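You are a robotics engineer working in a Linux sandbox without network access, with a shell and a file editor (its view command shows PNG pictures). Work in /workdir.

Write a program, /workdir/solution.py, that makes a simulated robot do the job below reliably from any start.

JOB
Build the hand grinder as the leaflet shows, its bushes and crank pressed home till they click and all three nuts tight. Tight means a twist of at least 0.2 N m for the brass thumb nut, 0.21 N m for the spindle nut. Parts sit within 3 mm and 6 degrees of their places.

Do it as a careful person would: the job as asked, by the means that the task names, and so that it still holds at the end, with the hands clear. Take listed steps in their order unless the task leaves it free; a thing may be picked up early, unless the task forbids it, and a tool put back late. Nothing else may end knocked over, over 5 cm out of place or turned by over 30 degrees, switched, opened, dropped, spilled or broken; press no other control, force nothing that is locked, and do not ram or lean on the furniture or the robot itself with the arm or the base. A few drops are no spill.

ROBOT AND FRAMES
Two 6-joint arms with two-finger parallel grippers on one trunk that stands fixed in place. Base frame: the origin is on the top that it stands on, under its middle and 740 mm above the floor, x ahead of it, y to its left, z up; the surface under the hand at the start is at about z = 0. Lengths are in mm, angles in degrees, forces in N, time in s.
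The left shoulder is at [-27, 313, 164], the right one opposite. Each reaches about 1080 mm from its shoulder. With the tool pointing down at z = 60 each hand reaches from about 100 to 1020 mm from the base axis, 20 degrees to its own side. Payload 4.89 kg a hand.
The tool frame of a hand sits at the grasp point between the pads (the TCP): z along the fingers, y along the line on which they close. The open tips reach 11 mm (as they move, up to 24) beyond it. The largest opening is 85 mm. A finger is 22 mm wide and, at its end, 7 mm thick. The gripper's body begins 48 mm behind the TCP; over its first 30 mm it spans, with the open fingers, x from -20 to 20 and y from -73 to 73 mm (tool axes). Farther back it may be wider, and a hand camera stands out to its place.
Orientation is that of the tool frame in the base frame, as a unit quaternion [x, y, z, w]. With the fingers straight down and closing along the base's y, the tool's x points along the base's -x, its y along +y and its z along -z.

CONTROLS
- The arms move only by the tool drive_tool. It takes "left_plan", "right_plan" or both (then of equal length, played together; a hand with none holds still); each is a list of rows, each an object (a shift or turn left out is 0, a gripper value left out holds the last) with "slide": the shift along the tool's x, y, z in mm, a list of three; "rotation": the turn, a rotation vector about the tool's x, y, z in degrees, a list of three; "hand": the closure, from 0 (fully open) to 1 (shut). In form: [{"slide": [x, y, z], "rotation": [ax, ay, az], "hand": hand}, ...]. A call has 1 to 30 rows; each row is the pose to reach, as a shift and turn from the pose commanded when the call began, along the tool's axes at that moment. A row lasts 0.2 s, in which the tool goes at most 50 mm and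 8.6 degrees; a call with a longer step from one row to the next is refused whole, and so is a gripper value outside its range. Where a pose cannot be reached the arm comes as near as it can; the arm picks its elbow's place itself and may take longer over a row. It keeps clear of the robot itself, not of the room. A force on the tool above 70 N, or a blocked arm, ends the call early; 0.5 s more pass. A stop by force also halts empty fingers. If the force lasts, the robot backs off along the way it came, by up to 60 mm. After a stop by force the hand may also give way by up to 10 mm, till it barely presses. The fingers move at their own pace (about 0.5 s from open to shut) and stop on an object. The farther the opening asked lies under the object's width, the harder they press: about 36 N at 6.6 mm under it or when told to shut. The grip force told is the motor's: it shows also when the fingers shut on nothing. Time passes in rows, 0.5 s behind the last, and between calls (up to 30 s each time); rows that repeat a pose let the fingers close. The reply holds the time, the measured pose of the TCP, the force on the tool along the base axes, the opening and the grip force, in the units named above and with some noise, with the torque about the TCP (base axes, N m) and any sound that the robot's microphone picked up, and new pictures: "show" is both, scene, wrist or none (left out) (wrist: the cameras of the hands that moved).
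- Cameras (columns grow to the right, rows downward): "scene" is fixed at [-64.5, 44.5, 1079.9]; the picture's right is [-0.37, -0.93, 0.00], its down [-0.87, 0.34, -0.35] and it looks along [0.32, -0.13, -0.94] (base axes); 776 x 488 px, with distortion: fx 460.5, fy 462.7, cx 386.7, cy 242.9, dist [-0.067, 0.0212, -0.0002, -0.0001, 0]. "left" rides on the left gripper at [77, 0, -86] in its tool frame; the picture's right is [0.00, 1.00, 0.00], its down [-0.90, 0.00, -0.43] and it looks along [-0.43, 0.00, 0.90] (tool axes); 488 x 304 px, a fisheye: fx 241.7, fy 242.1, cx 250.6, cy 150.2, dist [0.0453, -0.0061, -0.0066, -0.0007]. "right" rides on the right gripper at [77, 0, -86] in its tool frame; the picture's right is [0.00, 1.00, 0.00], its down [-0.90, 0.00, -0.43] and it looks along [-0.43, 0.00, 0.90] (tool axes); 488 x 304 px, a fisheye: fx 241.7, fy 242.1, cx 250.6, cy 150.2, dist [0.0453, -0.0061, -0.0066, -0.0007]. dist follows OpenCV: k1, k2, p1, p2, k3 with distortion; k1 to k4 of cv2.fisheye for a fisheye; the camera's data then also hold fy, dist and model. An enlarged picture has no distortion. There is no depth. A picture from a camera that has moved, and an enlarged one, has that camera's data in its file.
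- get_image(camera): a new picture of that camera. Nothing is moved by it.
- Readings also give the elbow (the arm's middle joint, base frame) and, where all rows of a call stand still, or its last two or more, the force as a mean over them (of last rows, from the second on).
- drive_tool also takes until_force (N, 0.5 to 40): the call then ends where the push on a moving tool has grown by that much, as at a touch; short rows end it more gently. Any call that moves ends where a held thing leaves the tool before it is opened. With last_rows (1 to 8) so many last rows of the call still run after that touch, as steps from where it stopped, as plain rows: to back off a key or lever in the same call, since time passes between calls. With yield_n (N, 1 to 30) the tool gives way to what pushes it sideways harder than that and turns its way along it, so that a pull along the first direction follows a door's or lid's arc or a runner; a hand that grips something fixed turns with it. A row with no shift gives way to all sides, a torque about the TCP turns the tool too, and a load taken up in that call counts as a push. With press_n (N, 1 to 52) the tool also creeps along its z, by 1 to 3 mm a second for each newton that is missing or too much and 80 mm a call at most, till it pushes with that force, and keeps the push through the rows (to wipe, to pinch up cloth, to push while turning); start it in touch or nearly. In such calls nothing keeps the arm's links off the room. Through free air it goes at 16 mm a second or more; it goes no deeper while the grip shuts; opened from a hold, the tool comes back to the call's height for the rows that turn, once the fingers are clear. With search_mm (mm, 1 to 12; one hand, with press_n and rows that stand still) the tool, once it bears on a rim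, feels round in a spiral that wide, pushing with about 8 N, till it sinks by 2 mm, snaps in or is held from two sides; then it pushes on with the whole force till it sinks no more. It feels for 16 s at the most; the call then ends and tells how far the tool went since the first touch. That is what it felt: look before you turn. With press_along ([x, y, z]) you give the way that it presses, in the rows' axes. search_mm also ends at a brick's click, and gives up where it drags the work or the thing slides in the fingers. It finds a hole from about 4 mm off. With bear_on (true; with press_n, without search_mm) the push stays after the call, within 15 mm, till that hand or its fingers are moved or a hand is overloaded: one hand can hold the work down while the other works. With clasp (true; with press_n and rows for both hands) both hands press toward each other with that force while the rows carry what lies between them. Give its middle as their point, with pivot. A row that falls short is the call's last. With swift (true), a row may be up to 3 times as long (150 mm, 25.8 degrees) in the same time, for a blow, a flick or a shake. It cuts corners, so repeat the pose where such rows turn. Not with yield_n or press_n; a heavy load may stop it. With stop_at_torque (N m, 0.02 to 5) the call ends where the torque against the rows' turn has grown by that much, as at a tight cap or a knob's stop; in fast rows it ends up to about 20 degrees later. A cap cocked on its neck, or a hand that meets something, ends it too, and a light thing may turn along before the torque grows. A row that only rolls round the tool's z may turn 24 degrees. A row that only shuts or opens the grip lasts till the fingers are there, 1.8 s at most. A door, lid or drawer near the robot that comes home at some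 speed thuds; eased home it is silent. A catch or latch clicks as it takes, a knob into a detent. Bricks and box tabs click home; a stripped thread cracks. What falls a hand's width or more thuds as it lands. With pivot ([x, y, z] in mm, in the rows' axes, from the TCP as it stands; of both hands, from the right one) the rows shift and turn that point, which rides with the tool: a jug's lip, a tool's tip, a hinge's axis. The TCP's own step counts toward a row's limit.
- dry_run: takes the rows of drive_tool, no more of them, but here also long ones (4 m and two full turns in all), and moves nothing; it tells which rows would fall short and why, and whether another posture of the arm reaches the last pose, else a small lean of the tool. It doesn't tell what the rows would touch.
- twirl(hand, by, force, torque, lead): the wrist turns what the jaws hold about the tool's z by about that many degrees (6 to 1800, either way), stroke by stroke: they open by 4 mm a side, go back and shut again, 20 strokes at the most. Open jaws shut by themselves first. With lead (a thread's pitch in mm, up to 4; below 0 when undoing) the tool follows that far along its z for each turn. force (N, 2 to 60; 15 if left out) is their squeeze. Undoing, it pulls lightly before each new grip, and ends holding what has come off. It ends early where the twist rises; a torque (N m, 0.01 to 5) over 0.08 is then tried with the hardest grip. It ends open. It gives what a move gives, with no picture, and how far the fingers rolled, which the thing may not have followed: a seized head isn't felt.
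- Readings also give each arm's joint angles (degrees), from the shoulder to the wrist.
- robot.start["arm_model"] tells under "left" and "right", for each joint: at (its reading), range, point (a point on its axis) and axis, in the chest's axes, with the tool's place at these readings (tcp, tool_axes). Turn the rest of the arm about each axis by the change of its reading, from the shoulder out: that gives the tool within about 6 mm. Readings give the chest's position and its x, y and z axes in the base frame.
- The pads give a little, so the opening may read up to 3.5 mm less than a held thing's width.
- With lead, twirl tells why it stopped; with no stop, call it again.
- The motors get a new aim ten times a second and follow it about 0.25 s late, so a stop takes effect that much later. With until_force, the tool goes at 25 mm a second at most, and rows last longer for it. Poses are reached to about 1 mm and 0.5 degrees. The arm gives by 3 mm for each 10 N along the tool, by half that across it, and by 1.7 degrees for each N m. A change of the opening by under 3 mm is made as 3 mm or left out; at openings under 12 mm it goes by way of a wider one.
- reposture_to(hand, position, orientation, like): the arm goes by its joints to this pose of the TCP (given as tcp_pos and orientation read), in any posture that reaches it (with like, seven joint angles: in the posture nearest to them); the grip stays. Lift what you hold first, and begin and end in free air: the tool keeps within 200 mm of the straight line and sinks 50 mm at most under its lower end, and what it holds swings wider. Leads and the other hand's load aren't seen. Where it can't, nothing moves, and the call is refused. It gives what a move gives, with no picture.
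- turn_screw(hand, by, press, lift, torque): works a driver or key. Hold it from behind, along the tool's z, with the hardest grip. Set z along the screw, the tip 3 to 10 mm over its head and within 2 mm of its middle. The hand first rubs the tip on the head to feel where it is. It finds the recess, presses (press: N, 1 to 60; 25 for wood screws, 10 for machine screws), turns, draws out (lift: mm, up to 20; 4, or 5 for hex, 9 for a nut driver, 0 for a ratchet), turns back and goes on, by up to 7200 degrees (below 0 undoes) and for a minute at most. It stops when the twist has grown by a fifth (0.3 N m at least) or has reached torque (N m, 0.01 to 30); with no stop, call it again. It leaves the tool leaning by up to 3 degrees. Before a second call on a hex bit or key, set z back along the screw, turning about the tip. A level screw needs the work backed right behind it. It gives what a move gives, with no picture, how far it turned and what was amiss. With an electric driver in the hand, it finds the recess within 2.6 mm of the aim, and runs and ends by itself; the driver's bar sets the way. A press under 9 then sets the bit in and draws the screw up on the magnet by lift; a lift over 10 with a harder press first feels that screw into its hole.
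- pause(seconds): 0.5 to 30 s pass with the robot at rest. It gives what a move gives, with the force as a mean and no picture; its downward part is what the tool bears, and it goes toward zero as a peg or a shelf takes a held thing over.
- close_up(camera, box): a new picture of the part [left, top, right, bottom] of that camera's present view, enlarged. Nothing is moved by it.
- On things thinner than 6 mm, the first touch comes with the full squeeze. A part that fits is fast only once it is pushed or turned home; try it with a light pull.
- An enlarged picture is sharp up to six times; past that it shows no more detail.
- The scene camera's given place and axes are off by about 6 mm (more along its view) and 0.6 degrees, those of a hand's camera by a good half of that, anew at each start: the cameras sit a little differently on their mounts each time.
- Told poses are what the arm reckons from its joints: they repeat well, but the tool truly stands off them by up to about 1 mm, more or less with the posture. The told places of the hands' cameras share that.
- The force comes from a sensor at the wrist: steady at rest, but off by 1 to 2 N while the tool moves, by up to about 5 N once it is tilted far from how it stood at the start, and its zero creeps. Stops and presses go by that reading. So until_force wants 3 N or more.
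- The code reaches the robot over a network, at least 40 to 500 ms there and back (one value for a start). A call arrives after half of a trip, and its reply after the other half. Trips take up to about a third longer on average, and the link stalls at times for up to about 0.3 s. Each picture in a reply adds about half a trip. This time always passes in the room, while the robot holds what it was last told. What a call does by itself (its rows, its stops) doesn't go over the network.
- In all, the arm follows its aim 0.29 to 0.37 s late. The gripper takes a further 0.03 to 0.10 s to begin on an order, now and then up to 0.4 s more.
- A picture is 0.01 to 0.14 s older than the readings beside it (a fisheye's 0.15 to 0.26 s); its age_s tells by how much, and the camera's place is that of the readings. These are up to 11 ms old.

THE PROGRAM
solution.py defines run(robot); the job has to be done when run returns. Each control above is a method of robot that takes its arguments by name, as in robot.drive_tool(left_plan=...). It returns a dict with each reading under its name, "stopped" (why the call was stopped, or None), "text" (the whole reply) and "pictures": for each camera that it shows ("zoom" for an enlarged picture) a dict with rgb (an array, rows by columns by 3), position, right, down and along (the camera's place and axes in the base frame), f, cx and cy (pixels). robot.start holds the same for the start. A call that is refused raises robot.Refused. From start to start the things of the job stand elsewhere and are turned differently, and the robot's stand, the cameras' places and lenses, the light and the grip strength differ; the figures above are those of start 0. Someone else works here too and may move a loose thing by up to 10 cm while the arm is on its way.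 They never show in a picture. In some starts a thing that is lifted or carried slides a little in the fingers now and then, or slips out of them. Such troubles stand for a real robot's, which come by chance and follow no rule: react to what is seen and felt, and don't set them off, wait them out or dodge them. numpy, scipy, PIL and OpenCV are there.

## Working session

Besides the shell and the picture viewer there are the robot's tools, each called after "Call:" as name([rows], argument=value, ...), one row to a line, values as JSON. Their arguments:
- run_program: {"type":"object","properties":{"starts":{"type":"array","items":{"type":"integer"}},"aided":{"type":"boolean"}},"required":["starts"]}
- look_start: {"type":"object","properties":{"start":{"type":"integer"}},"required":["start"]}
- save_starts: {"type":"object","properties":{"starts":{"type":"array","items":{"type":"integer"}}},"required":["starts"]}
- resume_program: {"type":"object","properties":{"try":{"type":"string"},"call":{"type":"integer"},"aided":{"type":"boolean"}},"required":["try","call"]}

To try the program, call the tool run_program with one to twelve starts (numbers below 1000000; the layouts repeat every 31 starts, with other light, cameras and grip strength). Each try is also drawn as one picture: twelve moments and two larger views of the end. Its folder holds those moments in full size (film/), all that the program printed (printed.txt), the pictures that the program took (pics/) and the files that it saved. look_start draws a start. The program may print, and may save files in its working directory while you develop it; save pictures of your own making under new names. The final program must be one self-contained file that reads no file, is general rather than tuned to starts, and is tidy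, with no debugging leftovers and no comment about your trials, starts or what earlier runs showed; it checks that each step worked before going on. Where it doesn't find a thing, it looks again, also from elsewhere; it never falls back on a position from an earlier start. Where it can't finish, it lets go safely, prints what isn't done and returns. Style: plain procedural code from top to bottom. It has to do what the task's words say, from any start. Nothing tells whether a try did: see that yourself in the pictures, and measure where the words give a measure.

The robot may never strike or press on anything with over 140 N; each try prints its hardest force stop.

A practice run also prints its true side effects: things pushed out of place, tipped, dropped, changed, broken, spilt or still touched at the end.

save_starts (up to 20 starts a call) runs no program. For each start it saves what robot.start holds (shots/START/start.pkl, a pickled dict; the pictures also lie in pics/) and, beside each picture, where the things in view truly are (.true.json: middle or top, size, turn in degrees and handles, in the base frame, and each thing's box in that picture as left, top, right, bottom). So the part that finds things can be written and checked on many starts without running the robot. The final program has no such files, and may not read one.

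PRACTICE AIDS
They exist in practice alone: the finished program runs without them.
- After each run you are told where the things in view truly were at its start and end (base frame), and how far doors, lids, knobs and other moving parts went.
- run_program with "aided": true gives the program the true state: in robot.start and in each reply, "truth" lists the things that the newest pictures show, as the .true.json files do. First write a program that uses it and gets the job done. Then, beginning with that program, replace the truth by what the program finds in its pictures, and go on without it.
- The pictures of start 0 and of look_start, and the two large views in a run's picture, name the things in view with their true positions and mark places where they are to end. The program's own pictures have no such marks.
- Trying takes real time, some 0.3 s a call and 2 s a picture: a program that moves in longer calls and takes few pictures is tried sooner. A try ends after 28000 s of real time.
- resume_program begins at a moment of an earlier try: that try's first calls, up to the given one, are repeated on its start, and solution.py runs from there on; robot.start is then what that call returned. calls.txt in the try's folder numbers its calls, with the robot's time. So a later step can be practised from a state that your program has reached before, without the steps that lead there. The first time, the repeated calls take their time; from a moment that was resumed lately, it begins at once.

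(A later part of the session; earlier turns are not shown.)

```bash
cd /workdir; cat src/56_watch.py src/60_grasp.py
```

```text
# ------------------------------------------------------------------ keeping track of the bench

SPREAD = 680.0  # the parts of the job lie no farther than this to either side of the bed


def forget(thing):
    THINGS[:] = [other for other in THINGS if other is not thing]


def known(*but):
    """The things whose looks are known, without these."""
    return [thing for thing in standing(*but) if thing["name"] in (*SHAPES, "leaflet")]


def is_calibrated(hand):
    return ARMS[hand]["slack"] < 2


def open_bench(points, spread=SPREAD):
    """Which points lie over the open bench, within this spread of the bed."""
    flat = np.reshape(points, (-1, 3)) * (1, 1, 0)
    free = (flat[:, 0] > -40) & (distance(MAST["shape"], flat + 10 * UP) > 15)
    for hand in SIDE:
        free &= np.linalg.norm(flat - foot(hand), axis=1) > 75
    for wall in named("wall"):
        free &= flat[:, 0] < wall["pose"][0, 3] - 12
    for bed in named("bed"):
        free &= np.abs(flat[:, 1] - bed["pose"][1, 3]) < spread
    for leaf in named("leaflet"):
        for z in range(0, 270, 30):
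            free &= distance(leaf["shape"], apply(inverse(leaf["pose"]), flat + z * UP)) > 8
    return free.reshape(np.shape(points)[:-1])


def bench_points(middle, radius, step):
    points = shift_grid(radius, (10,), step) + (*middle[:2], 0)
    return points[open_bench(points)]


def would_see(hand, tool, other, points, far):
    """Which points a hand's camera would see from a pose."""
    camera, balls = tool @ CAMERA_MOUNT, body(hand, tool, other)
    x, y, z = apply(inverse(camera), points).T
    seen = (np.abs(x) < 0.7 * z) & (y > -0.7 * z) & (y < 0.08 * z) & (x ** 2 + y ** 2 + z ** 2 < (1.35 * far) ** 2)
    rays, middles = points[seen] - camera[:3, 3], balls[:, :3] - camera[:3, 3]
    lengths = np.linalg.norm(rays, axis=1)
    ahead = middles @ rays.T / lengths
    aside = (middles ** 2).sum(1)[:, None] - ahead ** 2 + (ahead - np.clip(ahead, 0, lengths)) ** 2
    seen[seen] = (aside > (balls[:, 3:] + 15) ** 2).all(0)
    return seen


def shows(view, points, far=np.inf):
    """Which points a view shows from no more than about this far."""
    near = np.linalg.norm(points - view["pose"][:3, 3], axis=1) < 1.4 * far
    return near & (seen_at(view, view["label"], points[None])[0] > 0)


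def watch(robot, points, far, views=(), least=1, fixed=None):
    """More views, till each point is shown from two sides or no view adds so many points at least.

    With fixed, only that hand looks, and its arm doesn't swing.
    """
    views, tries = list(views), np.full(len(points), 3)
    near, hands = cdist(points, points) < far / 3, [fixed] if fixed else list(SIDE)
    swing = posture(hands[0], ARMS[hands[0]]["aim"])[0]
    while True:
        shown = [(view["pose"][:3, 3], shows(view, points, far)) for view in views]
        owed = sum((seen for _, seen in shown), np.zeros(len(points))) < 2
        wanted = owed & (tries > 0)
        counts = wanted * near[:, wanted].sum(1)
        if not (counts >= least).any():
            return views
        away = cdist(points, [ARMS[hand]["aim"][:3, 3] for hand in hands]).min(1)
        group = near[(counts * (counts >= least) / (away + far)).argmax()] & wanted
        spot, tries = points[group].mean(0), tries - group
        for hand in sorted(hands, key=lambda hand: size(spot - foot(hand)) + 300 * (not is_calibrated(hand))):
            other = ARMS[OTHER[hand]]["aim"] if fixed else parking(OTHER[hand], [spot])[0]
            options = []
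            for more, yaw, slant in product((1, 1.2), range(0, 360, 30), (-30, -15, 15, 30, 45)):
                tool = viewpoint(spot, far * more, yaw, slant, 14)
                if fixed:
                    tool = tool_of(hand, np.r_[swing, posture(hand, tool)[1:]])
                gained = owed & would_see(hand, tool, other, points, far)
                for eye, seen in shown:
                    gained &= ~seen | (size(eye - (tool @ CAMERA_MOUNT)[:3, 3]) > 0.55 * far * more)
                if gained[group].mean() > 0.5:
                    options.append((gained.sum() / (effort(hand, tool) + 30 * more), tool))
            options.sort(key=lambda option: -option[0])
            if options and not fixed:
                make_way(robot, hand, [spot])
            if go_to_one(robot, hand, [tool for _, tool in options]):
                middle = points.mean(0)
                radius = np.linalg.norm(points - middle, axis=1).max() + 30
                views.append(read_colours(look(robot, hand, middle if radius < 0.6 * far else None, radius)))
                break
        else:
            tries[group] = 0


def take_stock(views, middle, radius, wanted=()):
    """Brings the list of things up to what the views show round a spot; gives the parts that are new.

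    What is doubtful is first taken for one of the wanted parts.
    """
    def within(points):
        return np.linalg.norm((points - middle)[..., :2], axis=-1) < radius

    unexplained(views, [])
    for thing in standing():
        centre = bulk(thing)[0]
        if thing["name"] in SEATS and within(centre) and any(shows(view, centre[None]) for view in views):
            if compare(views, thing["name"], thing["pose"], 4)["sure"] < 0.3 or wanted and thing["sure"] < 0.6:
                forget(thing)
    unexplained(views, known())
    parts = [part for names in (wanted, list(dict(TO_DO)))
             for part in find_parts(views, names, lambda at: within(at) and open_bench(at))]
    for box in named("clutter"):
        wood, other = votes(views, (box["pose"][:3, 3] + 5 * UP)[None, None])
        if wood > 1 + other or any(size((bulk(box)[0] - bulk(part)[0])[:2]) < 20 for part in parts):
            forget(box)
    explain(views, named("clutter"))
    THINGS.extend(parts + find_clutter(views, lambda at: within(at) & open_bench(at, 1200)))
    return parts


def restock(robot, middle, radius, wanted=()):
    """Looks at the bench round a spot again; gives the parts that are new."""
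    far = min(220 + radius / 2, 380)
    views = watch(robot, bench_points(middle, radius, far / 10), far, least=2)
    return take_stock(views, middle, radius + 20, wanted) if views else []


def find_bed(views):
    """The bed as the views show it, or None."""
    unexplained(views, named("leaflet"))
    beds = [thing for thing in find_parts(views, ["bed", "bridge"], lambda at: 0 < at[0] < 650) if thing["name"] == "bed"]
    return max(beds, key=lambda bed: bed["sure"], default=None)


def wall_at(x):
    return new_thing("wall", frame((x, 0, 0)), [bar(100, 2000, 0, 1500, "paper", 58)])


def near_a_foot(spot):
    return open_bench(spot) and min(size((spot - foot(hand))[:2]) for hand in SIDE) < 350


def look_at_feet(robot):
    """Finds what stands near the feet of the arms before these swing; gives the views."""
    THINGS.extend([new_thing("unknown", frame(), [bar(300, 2000, 0, 275, "paper", 630)]), wall_at(690)])
    views = [read_colours(look(robot, hand)) for hand in SIDE]
    for hand in SIDE:
        views = watch(robot, bench_points(foot(hand), 240, 40), 460, views, 3, fixed=hand)
    unexplained(views, [])
    for thing, hand in product(find_parts(views, ["bed", "bridge"], near_a_foot), SIDE):
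        views = watch(robot, bench_points(bulk(thing)[0], 140, 40), 460, views, 3, fixed=hand)
    unexplained(views, [])
    THINGS.extend(find_parts(views, list(SHAPES), near_a_foot))
    return views


def survey(robot, views=()):
    """Looks the whole bench over, calibrates the cameras on the bed and finds anew all that stands there."""
    for thing in standing(*named("unknown"), *named("wall"), *named("leaflet")):
        thing["name"] = "glimpse"
    for radius in (600, 1100):
        views = watch(robot, bench_points((250, 0), radius, 50), 460, views, 8)
        bed = find_bed(views)
        if bed and bed["sure"] > 0.6:
            break
    if not bed:
        raise Trouble("the bed isn't found")
    THINGS.append(bed)
    middle = bed["pose"][:3, 3]
    views = watch(robot, bench_points(middle, 900, 50), 460, views, 4)
    unexplained(views, [])
    beyond = [bar(half, 1000, 0, high, "paper", 1060 - half, middle[1] + side * (SPREAD + 1020))
              for half, high in ((300, 275), (450, 90)) for side in (-1, 1)]
    THINGS[:] = [bed, new_thing("unknown", frame(), beyond), wall_at(find_wall(views)),
                 *find_leaflet(views, middle[1]), *named("glimpse")]
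    for hand in sorted(SIDE, key=lambda hand: size(middle - foot(hand))):
        if size(middle - foot(hand)) < 850 and not is_calibrated(hand):
            make_way(robot, hand, [middle])
            calibrate(robot, hand, bed)
    for view in views:
        view.update(pose=view["tool"] @ ARMS[view["hand"]]["mount"], slack=ARMS[view["hand"]]["slack"] + 0.5)
    THINGS[:] = standing(*named("glimpse")) + find_racks(views, middle[1])
    take_stock(views, middle, 1300)


def confirm(views, part):
    """Finds how a part lies in close views, by outline and then by edges; tells whether they bear it out."""
    name, middle, best = part["name"], apply(part["pose"], part_skin(part["name"]).mean(0)), (-np.inf,)
    heights, guesses = levels(middle), {}
    unexplained(views, known(part))
    for pose, _ in resting_poses(name):
        guess = compare(views, name, frame(middle * (1, 1, 0)) @ pose, 20, heights, 1.8)
        rest = tuple(np.round(pose[2, :3], 2))
        guesses[rest] = max(guesses.get(rest, guess), guess, key=merit)
    upright = grounded(name, guesses[0, 0, 1]["pose"])
    guesses = [*sorted(guesses.values(), key=merit, reverse=True)[:2], compare(views, name, part["pose"], 6),
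               *(compare(views, name, raised(upright, z), 14) for z in (0, RACK_TOP) if z in heights)]
    for guess in guesses:
        level = abs(guess["pose"][2, 2]) > 0.999
        if not (level and name in ROUND):
            guess = turned_to_fit(views, guess, [UP] if level else np.eye(3), (10, 5, 2))
        part["pose"], low = guess["pose"], underside(name, guess["pose"])
        firm = [z for z in (0, RACK_TOP) if level and abs(low - z) < 2.5]
        part["pose"] = raised(part["pose"], firm[0] - low if firm else 0)
        give = (4, 4, 0.1, 0.01, 0.01) if firm else (4, 4, 4, 1, 1) if level else (4, 4, 4, 4, 4)
        agreed = measure(views, part, 2, (*give, 0.01 if level and name in ROUND else 4))
        sure = compare(views, name, part["pose"], 2)["sure"]
        best = max(best, (agreed + sure / 2, agreed, sure, part["pose"]), key=lambda fitted: fitted[0])
        if agreed > 0.75 and sure > 0.6:
            break
    _, agreed, part["sure"], part["pose"] = best
    return agreed > 0.45 and part["sure"] > 0.35 or agreed > 0.66


def inspect(robot, part):
    """Looks closely at what is taken for a part; gives the part that really is there, or None."""
    middle, radius = bulk(part)
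    views = watch(robot, apply(part["pose"], part_skin(part["name"])[::17]), 160 + radius, least=3)
    if not views:
        part["name"] = "clutter"
        return None
    if confirm(views, part):
        return part
    forget(part)
    found = None
    for other in take_stock(views, middle, radius + 15):
        if confirm(views, other):
            found = other if other["name"] == part["name"] else found
        else:
            other["name"] = "clutter"
    if not any(size((bulk(thing)[0] - middle)[:2]) < 25 for thing in THINGS):
        restock(robot, middle, 130)
    return found


def fetch(robot, name):
    """A loose part of this name, closely measured: one that is surely seen, and the nearest to the bed."""
    middle = named("bed")[0]["pose"][:3, 3]
    for last in (False, False, True):
        for _ in range(5):
            parts = sorted(named(name), key=lambda part: size(bulk(part)[0] - middle) + 3000 * max(0.7 - part["sure"], 0))
            part = parts and inspect(robot, parts[0])
            if part:
                return part
        if not last:
            restock(robot, middle, 900, [name])
    raise Trouble(f"no {name} is found")


# ------------------------------------------------------------------ planning grips
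# A hold is a stretch of a part that the pads may close on, at a place along the part's x. Its floor is
# how low the fingers may come, and its turns are those that the hand may have about it.

ANY = tuple(range(0, 360, 15))


def hold(floor, low, high, width, cost=0.0, x=0.0, turns=(0,)):
    return {"floor": floor, "low": low, "high": high, "width": width, "cost": cost, "x": x, "turns": turns}


HOLDS = {
    "bush": [hold(14.8, 14.4, 22, 22.6)],
    "pinion": [hold(63, 62, 110, 8), hold(31, 29.5, 49.6, 20, 5)],
    "double gear": [hold(50, 49.6, 66.5, 14), hold(29, 28, 42, 30, 40)],
    "drive gear": [hold(51, 49.6, 77, 14)],
    "pillar": [hold(30, 0, 56, 18), hold(18, 0, 56, 18, 5)],
    "bridge": [hold(1.2, 0, 9.8, 32, turns=(0, 180))],
    "flange": [hold(1.2, 0.5, 7.5, 34)],
    "thumb nut": [hold(4, 3.4, 14, 26.6)],
    "stone": [hold(4, 0.5, 15.6, 56)],
    "tool rest": [hold(72, 75.2, 83.8, 40, turns=(90, 270)), hold(72, 75.2, 83.8, 24, 10, turns=(0, 180)),
                  hold(50, 0, 75, 9, 20, turns=(0, 180)), hold(50, 0, 75, 14, 20, turns=(90, 270))],
    "crank": [hold(6, 0, 20.8, 22, turns=(0, 180)), hold(34, 32, 50, 18, 20, 40, ANY)],
    "spindle nut": [hold(3.5, 3.4, 15, 30.6)],
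}
REVERSIBLE = ("pillar", "flange", "stone", "bridge")
PITCHES = (0, 12, 25, 38, 50, 62, 76, 90, 118, 130, 142, 180)


def top_of(name):
    return max(prism["high"] for prism in SHAPES[name])


def upside_down(name):
    return frame((0, 0, top_of(name)), (180, 0, 0))


def grip_pose(floor, width, pitch, beyond=11.0):
    """The tool's pose on an upright axis, with the finger tips down to the floor and so far beyond the axis."""
    side = np.sign(pitch) * (11 * np.cos(np.radians(pitch)) - beyond)
    return (pointing_down((side, 0, floor + 11 * abs(np.sin(np.radians(pitch)))), 0, pitch)
            @ frame((0, 0, -tip_reach(width))))


def backed(tool, far):
    return tool @ frame((0, 0, -far))


@lru_cache(maxsize=None)
def grips(name, pitch):
    """The ways to hold a part with the tool at this angle to its axis: cost, pose, width and way of approach."""
    found, alone = [], [new_thing(name, np.eye(4))]
    for grip, beyond in product(HOLDS[name], (11,) if pitch % 180 == 0 else (17, 14, 11, 7.5, 5)):
        width, pose = grip["width"], grip_pose(grip["floor"], grip["width"], pitch, beyond)
        if abs(pitch) > 90:
            floor = top_of(name) - grip["high"] + 1.2
            pose = upside_down(name) @ grip_pose(floor, width, np.sign(pitch) * 180 - pitch, beyond)
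        axis = np.arange(grip["low"], grip["high"], 0.5)[:, None] * UP
        on_pad = [apply(inverse(pose), axis + (error, 0, 0)) - (0, 0, tip_reach(width) - 18.5) for error in (-1.5, 1.5)]
        touch = min(np.all(np.abs(points) < (10.5, 1, 18), axis=1).sum() / 2 for points in on_pad)
        for turn in grip["turns"] if touch >= 3 else ():
            tool, back = frame((grip["x"], 0, 0), (0, 0, turn)) @ pose, 0
            room = room_at(hand_points(tool, width + 2), 0, alone)
            while 0.4 < room < 20:
                back += 8
                room = room_at(hand_points(backed(tool, back), width + 12), 0, alone)
            found += [(grip["cost"] + 80 / touch, tool, width, back)] * bool(room >= 20)
    return sorted(found, key=lambda grip: grip[0])


def stance_cost(hand, tool, gap, things, other=None):
    """How bad a pose is for the hand; infinite where it has no room."""
    points = hand_points(tool, gap)
    room = room_at(points, 0, things) if points[:, 2].min() > 0.5 else 0
    free = arm_room(hand, tool, other) if room > 0.3 else -1
    return np.inf if free < 0 else 150 / (room + 2) + 150 / (free + 8) + abs(posture(hand, tool)[5]) / 40


def ranked(hand, tools, gap, things, back, rise, other=None):
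    """Costs and numbers of the poses that the hand can come to along its z and from above, the best first."""
    for cost, k in sorted((stance_cost(hand, tool, gap, things, other), k) for k, tool in enumerate(tools)):
        ways = [backed(tools[k], back / 2), backed(tools[k], back), raised(tools[k], rise / 2), raised(tools[k], rise)]
        if cost < np.inf and all(stance_cost(hand, tool, gap, things, other) < np.inf for tool in ways):
            yield cost, k


def tilt_of(pose):
    return float(np.degrees(np.arccos(np.clip(pose[2, 2], -1, 1))))


def plan_move(part, seats, rise, spoilt):
    """The best hand and grip, of those not spoilt, to bring a part to one of the seats; None if there is none."""
    name, things, best = part["name"], standing(part), {"cost": np.inf}
    spots = [part["pose"][:3, 3], seats[0][:3, 3]]
    others = {hand: parking(OTHER[hand], spots)[0] for hand in SIDE}
    poses = [part["pose"]]
    if name in REVERSIBLE:
        poses = [pose for pose in (part["pose"], part["pose"] @ upside_down(name)) if pose[2, 2] > -0.2]
    options = []
    for pose, hand, pitch in product(poses, SIDE, sorted({*PITCHES, *np.negative(PITCHES[1:-1])})):
        leans = np.abs(abs(pitch) - np.array([tilt_of(pose), tilt_of(seats[0])]))
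        cost = (leans / 2 + leans ** 2 / 100).sum() + size(spots[0] - foot(hand)) / 60
        cost += 40 * (not is_calibrated(hand)) + 20 * sum(hand == used for used, _ in spoilt)
        if leans.max() < 91 and max(size(spot - foot(hand)) for spot in spots) < 1100:
            options.append((cost, pose, hand, pitch))
    for bound, pose, hand, pitch in sorted(options, key=lambda option: option[0]):
        for cost, grip, width, back in grips(name, pitch):
            if bound + cost + 12 > best["cost"]:
                break
            turns = heading(pose[2, :2]) + np.array(ANY) if name in ROUND else (0,)
            tools = [tool for tool in (pose @ frame(turn=(0, 0, turn)) @ grip for turn in turns)
                     if abs(tool[2, 1]) < 0.2 and tool[2, 2] < 0.1
                     and not any(hand == used and max(apart(tool, tried)) < 20 for used, tried in spoilt)]
            for taking, k in islice(ranked(hand, tools, width + 12, things, back, 50, others[hand]), 1):
                grip = inverse(pose) @ tools[k]
                ways = ranked(hand, [seat @ grip for seat in seats], width + 7, things, back, rise, others[hand])
                cost += bound + taking + next(ways, [np.inf])[0]
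                if cost < best["cost"]:
                    best = {"cost": cost, "hand": hand, "pose": pose, "grip": grip, "width": width, "back": back,
                            "seats": seats}
    return best if best["cost"] < np.inf else None


def free_places(part, rest):
    """Poses for a part that rests this way, on free spots of the bench near the bed and between the arms."""
    middle, things = named("bed")[0]["pose"][:3, 3], standing(part)
    radius = np.hypot(*apply(rest, part_skin(part["name"]))[:, :2].T).max()
    spots = [spot * (1, 1, 0) for spot in bench_points(middle, 420, 30)
             if spot[0] > 120 and min(size(spot - foot(hand)) for hand in SIDE) > 270]

    def cost(spot):
        room = room_at(spot[None] + np.array([[5], [60]]) * UP, radius + 15, things)
        return np.inf if room < 0 else size(spot - middle) / 2 + max(size(spot - foot(hand)) for hand in SIDE) / 3 - 4 * room

    chosen = []
    for value, spot in sorted(((cost(spot), spot) for spot in spots), key=lambda pair: pair[0]):
        if value < np.inf and len(chosen) < 4 and all(size(spot - other) > 100 for other in chosen):
            chosen.append(spot)
    return [frame(spot, (0, 0, yaw)) @ rest for spot in chosen for yaw in range(0, 360, 30)]


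def plan_relay(part, spoilt):
    """A plan that brings a part to a better place on the bench: upright, or else on its side."""
    name = part["name"]
    for tilt, spin in RESTS[name][:1 if part["pose"][2, 2] > -0.5 else 2]:
        places = free_places(part, resting(name, tilt, spin))
        plan = places and plan_move(part, places, 30, spoilt)
        if plan:
            return plan
    return None
```

```bash
cd /workdir; cat src/70_steps.py src/90_run.py
```

```text
# ------------------------------------------------------------------ the steps of the leaflet
# A seat tells how deep a part goes in, how much of that is left to press or screw, how far the part
# is turned to and fro to ease it in, and the turns that it may have on the bed.

SEATS = {
    "bush": (14, 13, 0, ANY), "pinion": (17, 0, 6, ANY), "double gear": (17, 0, 8, ANY), "drive gear": (17, 0, 8, ANY),
    "pillar": (83, 0, 6, ANY), "bridge": (61, 0, 0.3, (0, 180)), "thumb nut": (17, 7.5, 0, ANY),
    "flange": (49, 0, 6, ANY), "stone": (41, 0, 6, ANY), "tool rest": (47, 0, 1, (0, 180)),
    "crank": (15, 13, 0, (180,)), "spindle nut": (17, 7.5, 0, ANY),
}
STEPS = [
    ("bush", (46, 0, 15)), ("bush", (0, 0, 15)), ("bush", (-46, 0, 15)), ("pinion", (46, 0, 20.2)),
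    ("double gear", (0, 0, 20.2)), ("pillar", (92, 0, 14.4)), ("pillar", (-92, 0, 14.4)),
    ("drive gear", (-46, 0, 20.2)), ("bridge", (0, 0, 70.6)), ("thumb nut", (92, 0, 80.8)),
    ("thumb nut", (-92, 0, 80.8)), ("flange", (46, 0, 83)), ("stone", (46, 0, 91)), ("flange", (46, 0, 107.3)),
    ("spindle nut", (46, 0, 115.3)), ("tool rest", (46, -44, 14.6)), ("crank", (-46, 0, 98)),
]
TO_DO = []
TIGHT = 0.4  # N m
LEAD, STROKE = 1.25, 30.0


def take(robot, part, plan):
    """Grips a part as planned, if it is still there; tells whether the hand holds it."""
    hand, width = plan["hand"], plan["width"]
    arm, part["pose"] = ARMS[hand], plan["pose"]
    make_way(robot, hand, [part["pose"][:3, 3], plan["seats"][0][:3, 3]])
    if not is_calibrated(hand):
        calibrate(robot, hand, part)
    set_gap(robot, hand, width + 12)
    if not travel(robot, hand, backed(part["pose"] @ plan["grip"], plan["back"])):
        return False
    middle, radius = bulk(part)
    give = (1.5, 1.5, 0.1, 0.01, 0.01, 0.01 if part["name"] in ROUND else 1.5)
    if measure([look(robot, hand, middle, radius + 10)], part, 3, give) < 0.45:
        part["pose"] = plan["pose"]
        return False
    goal = part["pose"] @ plan["grip"]
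    go_straight(robot, hand, backed(goal, plan["back"] - 12))
    if not go_straight(robot, hand, goal, 5, until_force=8) or apart(arm["tool"], goal)[0] < 1.5:
        set_gap(robot, hand, 0, 4)
        if -5 < arm["gap"] - width < 2.5:
            arm["load"] = part, inverse(arm["tool"]) @ part["pose"]
            return True
    let_go(robot, hand, width + 12, plan["back"])
    return False


def let_go(robot, hand, gap, back):
    arm = ARMS[hand]
    arm["load"] = None
    set_gap(robot, hand, gap)
    go_straight(robot, hand, backed(arm["aim"], back), 15)


def refit_load(robot, hand):
    """Sees how the part sits in the fingers, in which it may have slid; tells whether that is clear."""
    arm = ARMS[hand]
    part, axes = arm["load"][0], arm["tool"][:3, :3]
    middle, radius = bulk(part)
    view, shape, others, fits = look(robot, hand, middle, radius + 15), part["shape"], neighbours(part), []
    for reach, turn in ((0, 0), (24, 0), (24, -10), (24, 10), (24, -22), (24, 22), (24, -36), (24, 36)):
        pose = arm["tool"] @ frame((0, 0, 15), (0, turn, 0)) @ frame((0, 0, -15)) @ arm["load"][1]
        give = (3, 0.6, 3, 0.3, 8, 1) if reach else (1, 0.6, 0.4, 0.3, 1, 1)
        part["pose"] = slide_to_edges(view, shape, pose, axes.T[[0, 2]], reach, others) if reach else pose
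        for _ in range(2):
            read_teeth([view], part, others)
            part["pose"] = fit([view], shape, part["pose"], np.array(give), axes, others)
        fits.append((support(view, shape, part["pose"], others) - 0.025 * bool(reach), part["pose"]))
        if len(fits) > 1 and max(agreed for agreed, _ in fits) > 0.75:
            break
    agreed, part["pose"] = max(fits, key=lambda fitted: fitted[0])
    read_teeth([view], part, others)
    arm["load"] = part, inverse(arm["tool"]) @ part["pose"]
    return agreed > 0.35


def locate_bed(robot, hand, spot):
    """Measures the bed anew from where the hand is, and looks for it where it has gone; gives the view."""
    bed = named("bed")[0]
    view, before = look(robot, hand, spot, 110), bed["pose"]
    for reach in (0, 14):
        bed["pose"] = raised(before, -before[2, 3])
        if measure([view], bed, reach, (2, 2, 0.3, 0.01, 0.01, 1.5)) > 0.45:
            return view
    bed["pose"] = before
    return None


def seek_bed(robot):
    """Finds the bed again after it has been moved."""
    bed = named("bed")[0]
    views = watch(robot, bench_points(bed["pose"][:3, 3], 200, 40), 380, least=3)
    found = find_bed(views)
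    if not found:
        raise Trouble("the bed isn't found")
    bed["pose"] = found["pose"]
    measure(views, bed, 6, (4, 4, 0.1, 0.01, 0.01, 4))


def bring(robot, hand, seats, back, rise):
    """Carries the load to above one of the seats; gives that seat's number, or None."""
    arm = ARMS[hand]
    tools = [seat @ inverse(arm["load"][1]) for seat in seats]
    for _, k in islice(ranked(hand, tools, arm["gap"] + 8, standing(), back, rise), 5):
        if travel(robot, hand, raised(tools[k], rise)):
            return k
    return None


def sink(robot, hand, goal, force):
    """Lowers the load toward the goal till it bears on something; gives how much of the way is left."""
    arm = ARMS[hand]
    go_straight(robot, hand, raised(goal, min(arm["aim"][2, 3] - goal[2, 3], 12)), 4.5, until_force=force) \
        or go_straight(robot, hand, raised(goal, -2.5), 3, until_force=force)
    return arm["tool"][2, 3] - goal[2, 3]


def set_down(robot, hand, back, places):
    """Puts the load down on the first of these places that can be reached, and lets go of it."""
    arm = ARMS[hand]

    def feasible(place):
        return raised(place, max(4 - lowest(place @ inverse(arm["load"][1]), arm["gap"]), 0))

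    k = bring(robot, hand, [feasible(place) for place in places], back, 30)
    if k is None:
        return False
    refit_load(robot, hand)
    goal = feasible(places[k]) @ inverse(arm["load"][1])
    go_straight(robot, hand, raised(goal, 12), 15)
    sink(robot, hand, goal, 4)
    let_go(robot, hand, arm["gap"] + 12, back)
    return True


def insert(robot, hand, place, back):
    """Lowers the load into its place on the bed and eases it in; gives the seat, or None if it isn't in."""
    arm, bed = ARMS[hand], named("bed")[0]
    part = arm["load"][0]
    depth, rest, wiggle, turns = SEATS[part["name"]]
    depth = min(depth, 131 - place[2])
    seats = [frame(place, (0, 0, turn)) for turn in turns]
    for attempt in range(4):
        k = bring(robot, hand, [bed["pose"] @ seat for seat in seats], back, depth + 12)
        if k is None or not refit_load(robot, hand):
            return None
        if not locate_bed(robot, hand, apply(bed["pose"], place)):
            seek_bed(robot)
            continue
        goal = bed["pose"] @ seats[k] @ inverse(arm["load"][1])
        if arm_room(hand, goal) < 0 or hand_points(goal, arm["gap"])[:, 2].min() < 1:
            continue
        go_straight(robot, hand, raised(goal, max(depth + 4, arm["aim"][2, 3] - goal[2, 3] - 8)), 15)
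        left = sink(robot, hand, goal, 4 if "nut" in part["name"] else 8)
        if attempt and left > depth - 1:
            drive(robot, hand, [{}] * 3, press_n=8, search_mm=4, press_along=(-arm["aim"][2, :3]).tolist())
            goal[:2, 3] = arm["aim"][:2, 3]
            left = sink(robot, hand, goal, 4)
        for push in (4, 6, 8, 10):
            if left < rest + 1.2 or left > depth - 1:
                break
            axis = apply(bed["pose"], place)
            poses = [frame(axis, (0, 0, wiggle * share * push / 4)) @ frame(-axis) @ arm["aim"]
                     for share in (0.35, 0.7, 0.35, 0, -0.35, -0.7, -0.35, 0, 0, 0)]
            drive(robot, hand, rows_to(hand, poses), press_n=push, press_along=(-arm["aim"][2, :3]).tolist())
            left = arm["tool"][2, 3] - goal[2, 3]
        threadless = "nut" in part["name"] and left < 2
        if left < min(rest + 2, depth - 1) and not threadless:
            return seats[k]
        go_straight(robot, hand, raised(goal, depth + 12), 8)
        if threadless:
            arm["load"] = part, arm["load"][1] @ upside_down(part["name"])
            part["pose"] = arm["tool"] @ arm["load"][1]
            return None
    return None


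def height_over(robot, hand, part, seat):
    """How far above its seat a part stands, as the hand's camera sees it; infinite if it isn't there."""
    bed, before = named("bed")[0], part["pose"]
    view = locate_bed(robot, hand, apply(bed["pose"] @ seat, top_of(part["name"]) / 2 * UP))
    if view:
        place, fits = bed["pose"] @ seat, []
        for rise in (1, 8, 15):
            part["pose"] = slide_to_edges(view, part["shape"], raised(place, rise), [UP, 0 * UP], 4, neighbours(part))
            give = (0.3, 0.3, 2, 0.5, 0.5, 0.01 if part["name"] in ROUND else 3)
            fits.append((measure([view], part, 0, give), part["pose"]))
        agreed, part["pose"] = max(fits, key=lambda fitted: fitted[0])
        if agreed > 0.45:
            return part["pose"][2, 3] - place[2, 3]
    part["pose"] = before
    return np.inf


def sits(robot, hand, part, seat, limit):
    """Whether a part stands no higher than this above its seat; in doubt it is looked at from other sides."""
    for turn in (70, 140, None):
        if height_over(robot, hand, part, seat) < limit:
            return True
        spot = apply(named("bed")[0]["pose"] @ seat, top_of(part["name"]) / 2 * UP)
        yaw = heading(-ARMS[hand]["aim"][:2, 0])
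        if turn is None or not go_to_one(robot, hand, [
                viewpoint(spot, far, yaw + side * more, slant, 14)
                for slant, far, more, side in product((40, 25), (200, 260), (turn, 105), (1, -1))]):
            return False


def stand_over(robot, tools, gap, things, back):
    """Brings a hand, opened so far, to behind the best of these poses; gives the hand and the pose."""
    spots = [tools[0][:3, 3]]
    options = [(cost + effort(hand, tools[k]) / 2, hand, tools[k]) for hand in SIDE if is_calibrated(hand)
               for cost, k in islice(ranked(hand, tools, gap, things, back, back, parking(OTHER[hand], spots)[0]), 8)]
    for _, hand, tool in sorted(options, key=lambda option: option[0])[:8]:
        make_way(robot, hand, spots)
        set_gap(robot, hand, gap)
        if travel(robot, hand, backed(tool, back)):
            return hand, tool
    raise Trouble("no hand gets to its place")


def press_home(robot, part, seat):
    """Presses a bush or the crank into its seat with the shut fingers; tells whether it clicked home."""
    for force in (35, 45):
        place = named("bed")[0]["pose"] @ seat
        tools = [pointing_down(place[:3, 3] + (22 + tip_reach(0)) * UP, yaw) for yaw in ANY]
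        hand, tool = stand_over(robot, tools, 0, standing(part), max(part["pose"][2, 3] - place[2, 3], 0) + 8)
        reply = drive(robot, hand, [{}] * 12, press_n=force)
        high = ARMS[hand]["tool"][2, 3] - tool[2, 3]
        go_straight(robot, hand, raised(tool, 40))
        if abs(high) < (2.5 if "heard" in reply["text"] else 0.9 if force > 40 else 0):
            return True
    return False


def twirl_down(robot, hand, lowest_tool):
    """Turns the nut between the fingers till it is tight or sinks no more; tells whether it is tight."""
    arm = ARMS[hand]
    for _ in range(5):
        before = arm["tool"][2, 3]
        turn = float(np.clip((before - lowest_tool) * 360 / LEAD, 180, 1800))
        told = take_readings(robot.twirl(hand=hand, by=turn, force=15, torque=TIGHT, lead=LEAD))["text"]
        arm["aim"] = arm["tool"]
        if "stopped" in told or before - arm["tool"][2, 3] < 0.3 or arm["tool"][2, 3] < lowest_tool:
            break
    slipped_at = re.search(r"at about ([\d.]+) N m", told)
    return "rose to the torque" in told or bool(slipped_at) and float(slipped_at[1]) > 0.7 * TIGHT


def between_arms(hand, tool, other):
    """The least distance between the links of an arm and the links and the hand of the other."""
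    mine, others = links(hand, posture(hand, tool)), links(OTHER[hand], posture(OTHER[hand], other))
    others = np.vstack([others, np.c_[hand_points(other, 60)[::12], np.zeros(len(hand_skin(60)[::12]))]])
    return (cdist(mine[:, :3], others[:, :3]) - mine[:, 3:] - others[:, 3]).min()


def stone_holds(nut, gap, step):
    """Ways for a hand to turn the nut while the other grips the stone from the side: hand and both poses."""
    stone, things, options = named("bed")[0]["pose"] @ frame(dict(STEPS)["stone"]), standing(), []
    strokes = [frame(turn=(0, 0, turn)) for turn in np.linspace(0, STROKE, 4)]
    for hand in filter(is_calibrated, SIDE):
        holder, away, holds = OTHER[hand], parking(OTHER[hand], [stone[:3, 3]])[0], []
        tools = [tool for tool in (nut @ frame(turn=(0, 0, yaw)) for yaw in ANY)
                 if min(arm_room(hand, pose, away) for pose in (tool, tool @ strokes[-1], backed(tool, 130))) > 0]
        for yaw, pitch in product(range(0, 360, step), (-76, -69, -62, -55, 76, 90)) if tools else ():
            side = stone @ frame(turn=(0, 0, yaw)) @ grip_pose(6, 56, pitch, 7.5)
            free = min(arm_room(holder, backed(side, far), backed(nut, 200)) for far in (0, 70))
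            room = min(room_at(hand_points(backed(side, far), 68), 0, things) for far in (0, 20, 40, 70)) if free > 0 else 0
            holds += [(150 / (room + 1) + 150 / (free + 8), side)] if room > 1.5 else []
        for cost, side in sorted(holds, key=lambda option: option[0])[:20]:
            pairs = []
            for tool in tools:
                free = min(between_arms(hand, tool, side), between_arms(holder, side, tool), AMPLE + 10) - 10
                if free > 0 and min(arm_room(holder, backed(side, 70), backed(tool, 130)),
                                    arm_room(hand, backed(tool, 130), backed(side, 70))) > 0:
                    swept = [new_thing("hand", tool @ stroke, hand_shape(gap) + WRIST_SHAPE) for stroke in strokes]
                    room = room_at(hand_points(side, 62), 0, swept)
                    pairs += [(cost + 150 / room + 150 / (free + 8), hand, tool, side)] if room > 3 else []
            options += sorted(pairs, key=lambda option: option[0])[:1]
    return [option[1:] for option in sorted(options, key=lambda option: option[0])]


def hold_stone(robot, hand, tool, side):
    """Brings a hand to above the nut and lets the other grip the stone; tells whether it holds it."""
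    holder = OTHER[hand]
    make_way(robot, hand, [tool[:3, 3]])
    set_gap(robot, holder, 68)
    if not (travel(robot, hand, backed(tool, 130)) and travel(robot, holder, backed(side, 70))
            and reachable(robot, holder, line(ARMS[holder]["aim"], side, 10))):
        return False
    go_straight(robot, holder, backed(side, 50))
    if not go_straight(robot, holder, side, 5, until_force=8):
        set_gap(robot, holder, 0, 4)
        if abs(ARMS[holder]["gap"] - 55) < 4 and reachable(robot, hand, line(ARMS[hand]["aim"], tool, 10)):
            return True
    let_go(robot, holder, 68, 70)
    return False


def wrench(robot, hand, tool, gap, lowest_tool):
    """Turns the nut in short strokes and feels the twist at the end of each; tells whether it is tight."""
    arm, turns, firm = ARMS[hand], np.linspace(0, STROKE, 7)[1:].tolist(), 0
    if go_straight(robot, hand, tool, 5, until_force=8):
        return False
    for _ in range(12 + int(max(tool[2, 3] - lowest_tool, 0) * 360 / STROKE / LEAD)):
        idle = arm["twist"]
        set_gap(robot, hand, 0, 4)
        drive(robot, hand, [{"rotation": [0, 0, turn]} for turn in turns + [STROKE] * 3])
        twist = arm["twist"] - idle
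        set_gap(robot, hand, gap, 3)
        firm += twist > 0.7 * TIGHT
        if twist > TIGHT or firm > 1:
            return True
        down = STROKE * LEAD / 360 * bool(arm["tool"][2, 3] > lowest_tool)
        drive(robot, hand, [{"rotation": [0, 0, -turn], "slide": [0, 0, down]} for turn in turns + [STROKE] * 2])
    return False


def tighten_held(robot, part, seat, grip, gap):
    """Tightens the nut on the spindle, which turns along unless its stone is held; tells whether it is tight."""
    place = named("bed")[0]["pose"] @ seat
    nut = raised(place, max(part["pose"][2, 3] - place[2, 3], 0)) @ grip
    for hand, tool, side in (option for step in (10, 3) for option in stone_holds(nut, gap, step)[:5]):
        set_gap(robot, hand, gap)
        if hold_stone(robot, hand, tool, side):
            go_straight(robot, hand, backed(tool, 24), 15)
            tight = wrench(robot, hand, tool, gap, (place @ grip)[2, 3])
            go_straight(robot, hand, backed(tool, 130), 15)
            let_go(robot, OTHER[hand], 68, 70)
            make_way(robot, hand, [place[:3, 3]])
            if tight:
                return hand
    raise Trouble("the spindle nut can't be tightened")


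def tighten(robot, part, seat):
    """Screws a nut down; tells whether it is tight in its place."""
    width, bed = HOLDS[part["name"]][0]["width"], named("bed")[0]
    grip, on_spindle = grip_pose(8, width, 0), part["name"] == "spindle nut"
    for _ in range(4):
        place = raised(bed["pose"] @ seat, max(part["pose"][2, 3] - seat[2, 3], 0))
        tools = [place @ frame(turn=(0, 0, yaw)) @ grip for yaw in ANY]
        hand, tool = stand_over(robot, tools, width + 8, standing(part), 24)
        if height_over(robot, hand, part, seat) < np.inf:
            tool = frame(part["pose"][:3, 3] - place[:3, 3]) @ tool
        go_straight(robot, hand, tool, 5, until_force=8)
        tight = twirl_down(robot, hand, (seat @ grip)[2, 3] - (0.5 if on_spindle else 2))
        let_go(robot, hand, max(width + 8, ARMS[hand]["gap"]), 40)
        if on_spindle and sits(robot, hand, part, seat, 12):
            hand, tight = tighten_held(robot, part, seat, grip, width + 8), True
        if sits(robot, hand, part, seat, 2.5 if tight else 12) == tight:
            return tight
    return False


def build_in(part, seat):
    """Makes a part one with the bed."""
    bed = named("bed")[0]
    for prism in part["shape"]:
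        ends = np.sort(apply(seat, [(*prism["at"], prism["low"]), (*prism["at"], prism["high"])])[:, 2])
        bed["shape"].append({**prism, "at": apply(seat, (*prism["at"], 0))[:2], "low": ends[0], "high": ends[1],
                             "phase": prism["phase"] + heading(seat[:2, 0])})
    bed.pop("ball", None)
    forget(part)


def recover(robot, hand, seats, gap):
    """Looks for the part that has slipped out of a hand; gives its seat if it has fallen into that."""
    arm, bed = ARMS[hand], named("bed")[0]
    part, arm["load"] = arm["load"][0], None
    set_gap(robot, hand, gap)
    go_straight(robot, hand, backed(arm["aim"], 50), 15)
    for seat in sorted(seats, key=lambda seat: sum(apart(bed["pose"] @ seat, part["pose"])))[:1]:
        above = size((bed["pose"] @ seat - part["pose"])[:2, 3]) < 12
        if above and sits(robot, hand, part, seat, SEATS[part["name"]][1] + 2.8):
            return seat
    forget(part)
    go_straight(robot, hand, raised(arm["aim"], max(140 - lowest(arm["aim"], 0), 0)))
    set_gap(robot, hand, 85)
    for radius in (130, 320, 900):
        if any(found["name"] == part["name"] for found in restock(robot, bulk(part)[0], radius, [part["name"]])):
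            break
    return None


def put_in(robot, part, place, spoilt):
    """Takes a part to its place, if any, or else to a better spot on the bench; gives the seat that it is in."""
    name, bed = part["name"], named("bed")[0]
    depth, rest, _, turns = SEATS[name]
    seats = [frame(place, (0, 0, turn)) for turn in turns if place]
    direct = place and plan_move(part, [bed["pose"] @ seat for seat in seats], min(depth, 131 - place[2]) + 12, spoilt)
    plan = direct or plan_relay(part, spoilt)
    if plan is None:
        spoilt.clear()
        restock(robot, bulk(part)[0], 130)
        return None
    hand, back = plan["hand"], plan["back"]
    spoilt.append((hand, plan["pose"] @ plan["grip"]))
    try:
        if not take(robot, part, plan):
            return None
        go_straight(robot, hand, raised(ARMS[hand]["aim"], 24), 8)
        seat = insert(robot, hand, place, back) if direct else None
        if seat is not None:
            let_go(robot, hand, plan["width"] + 7, back + 10)
            return seat if sits(robot, hand, part, seat, rest + 2.8) else None
        places = free_places(part, resting(name, 180 * (part["pose"][2, 2] < -0.5), 0)) if direct else plan["seats"]
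        if not set_down(robot, hand, back, places) and not set_down(robot, hand, back, [plan["pose"]]):
            raise Trouble(f"the {name} can't be put down")
        return None
    except Slipped:
        spoilt.pop()
        return recover(robot, hand, seats, plan["width"] + 7)


def mount(robot, name, place):
    """Does one step: fetches a part, puts it in its place, makes it fast and checks it."""
    spoilt = []
    for _ in range(12):
        part = fetch(robot, name)
        seat = put_in(robot, part, place, spoilt)
        if seat is not None and (not SEATS[name][1] or (tighten if "nut" in name else press_home)(robot, part, seat)):
            build_in(part, seat)
            return
    raise Trouble(f"the {name} doesn't go into its place")


# ------------------------------------------------------------------ making room for the shoulders


def shoulder_room(points):
    """How far points keep from the rings that the housings of the shoulders sweep."""
    out = np.array([np.linalg.norm((points - foot(hand))[:, :2], axis=1) for hand in SIDE])
    return np.hypot(out - HOUSING_ASIDE, points[:, 2] - SHOULDER).min() - HOUSING


def in_the_way():
    """The loose parts that keep an arm from swinging."""
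    return [part for part in standing() if part["name"] in SEATS
            and shoulder_room(apply(part["pose"], part_skin(part["name"]))) < 0]


def clear_shoulders(robot):
    """Moves the loose parts that keep an arm from swinging to free spots; tells whether there were any."""
    spoilt, count = [], len(in_the_way())
    for attempt in range(3 * count):
        parts = in_the_way()
        part = parts and inspect(robot, parts[attempt % len(parts)])
        if any(part is other for other in in_the_way()):
            put_in(robot, part, None, spoilt)
    return count > 0


def shift_bed(robot):
    """Slides the bed a little by its socket if the grinder would keep an arm from swinging; tells whether it did."""
    bed = named("bed")[0]
    grinder = np.vstack([apply(raised(frame(place, (0, 0, SEATS[name][3][0])), SEATS[name][1]), part_skin(name)[::3])
                         for name, place in STEPS if place[2] > 70])

    def room(move):
        beside = room_at(apply(bed["pose"] @ move, part_skin("bed")[::3]), 0, standing(bed) + [MAST, FEET])
        return min(shoulder_room(apply(bed["pose"] @ move, grinder)), beside - 3)

    if shoulder_room(apply(bed["pose"], grinder)) > 3:
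        return False
    move = max((frame(shift, (0, 0, turn)) for shift in shift_grid(42, (0,), 7) for turn in (-20, 0, 20)),
               key=lambda move: room(move) - sum(apart(move, np.eye(4))) / 20)
    grips = [frame((46, -44, 0), (0, 0, turn)) @ grip_pose(38, 22, pitch) for turn in range(0, 360, 90) for pitch in (0, 25, -25)]
    hand, tool = stand_over(robot, [bed["pose"] @ grip for grip in grips], 36, standing(), 45)
    grip = inverse(bed["pose"]) @ tool
    if locate_bed(robot, hand, bed["pose"][:3, 3]):
        go_straight(robot, hand, backed(bed["pose"] @ grip, 32))
        if not go_straight(robot, hand, bed["pose"] @ grip, 5, until_force=8):
            set_gap(robot, hand, 0, 4)
            go_straight(robot, hand, bed["pose"] @ move @ grip, 4, until_force=25)
            bed["pose"] = ARMS[hand]["tool"] @ inverse(grip)
        let_go(robot, hand, 36, 45)
    return True


def clear_hands(robot):
    """Puts down what a hand still holds and parks both arms."""
    for hand, arm in ARMS.items():
        try:
            if arm["load"]:
                part = arm["load"][0]
                if not set_down(robot, hand, 40, free_places(part, resting(part["name"], 0, 0))):
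                    sink(robot, hand, raised(arm["aim"], -lowest(arm["aim"], arm["gap"], arm["load"])), 4)
                    let_go(robot, hand, arm["gap"] + 12, 40)
            elif arm["grip"] > 10 and arm["gap"] > 3:
                let_go(robot, hand, arm["gap"] + 12, 70)
        except Slipped:
            arm["load"] = None
    for hand in SIDE:
        make_way(robot, hand, [bed["pose"][:3, 3] for bed in named("bed")] or [np.array([300.0, 0, 0])])


def run(robot):
    wake(robot)
    TO_DO[:] = STEPS
    try:
        survey(robot, look_at_feet(robot))
        if clear_shoulders(robot) | shift_bed(robot):
            survey(robot)
        while TO_DO:
            clear_shoulders(robot)
            mount(robot, *TO_DO[0])
            TO_DO.pop(0)
    except (Trouble, robot.Refused) as trouble:
        print(f"Stopped: {trouble}. Not done: {', '.join(name for name, _ in TO_DO)}.")
    clear_hands(robot)
```

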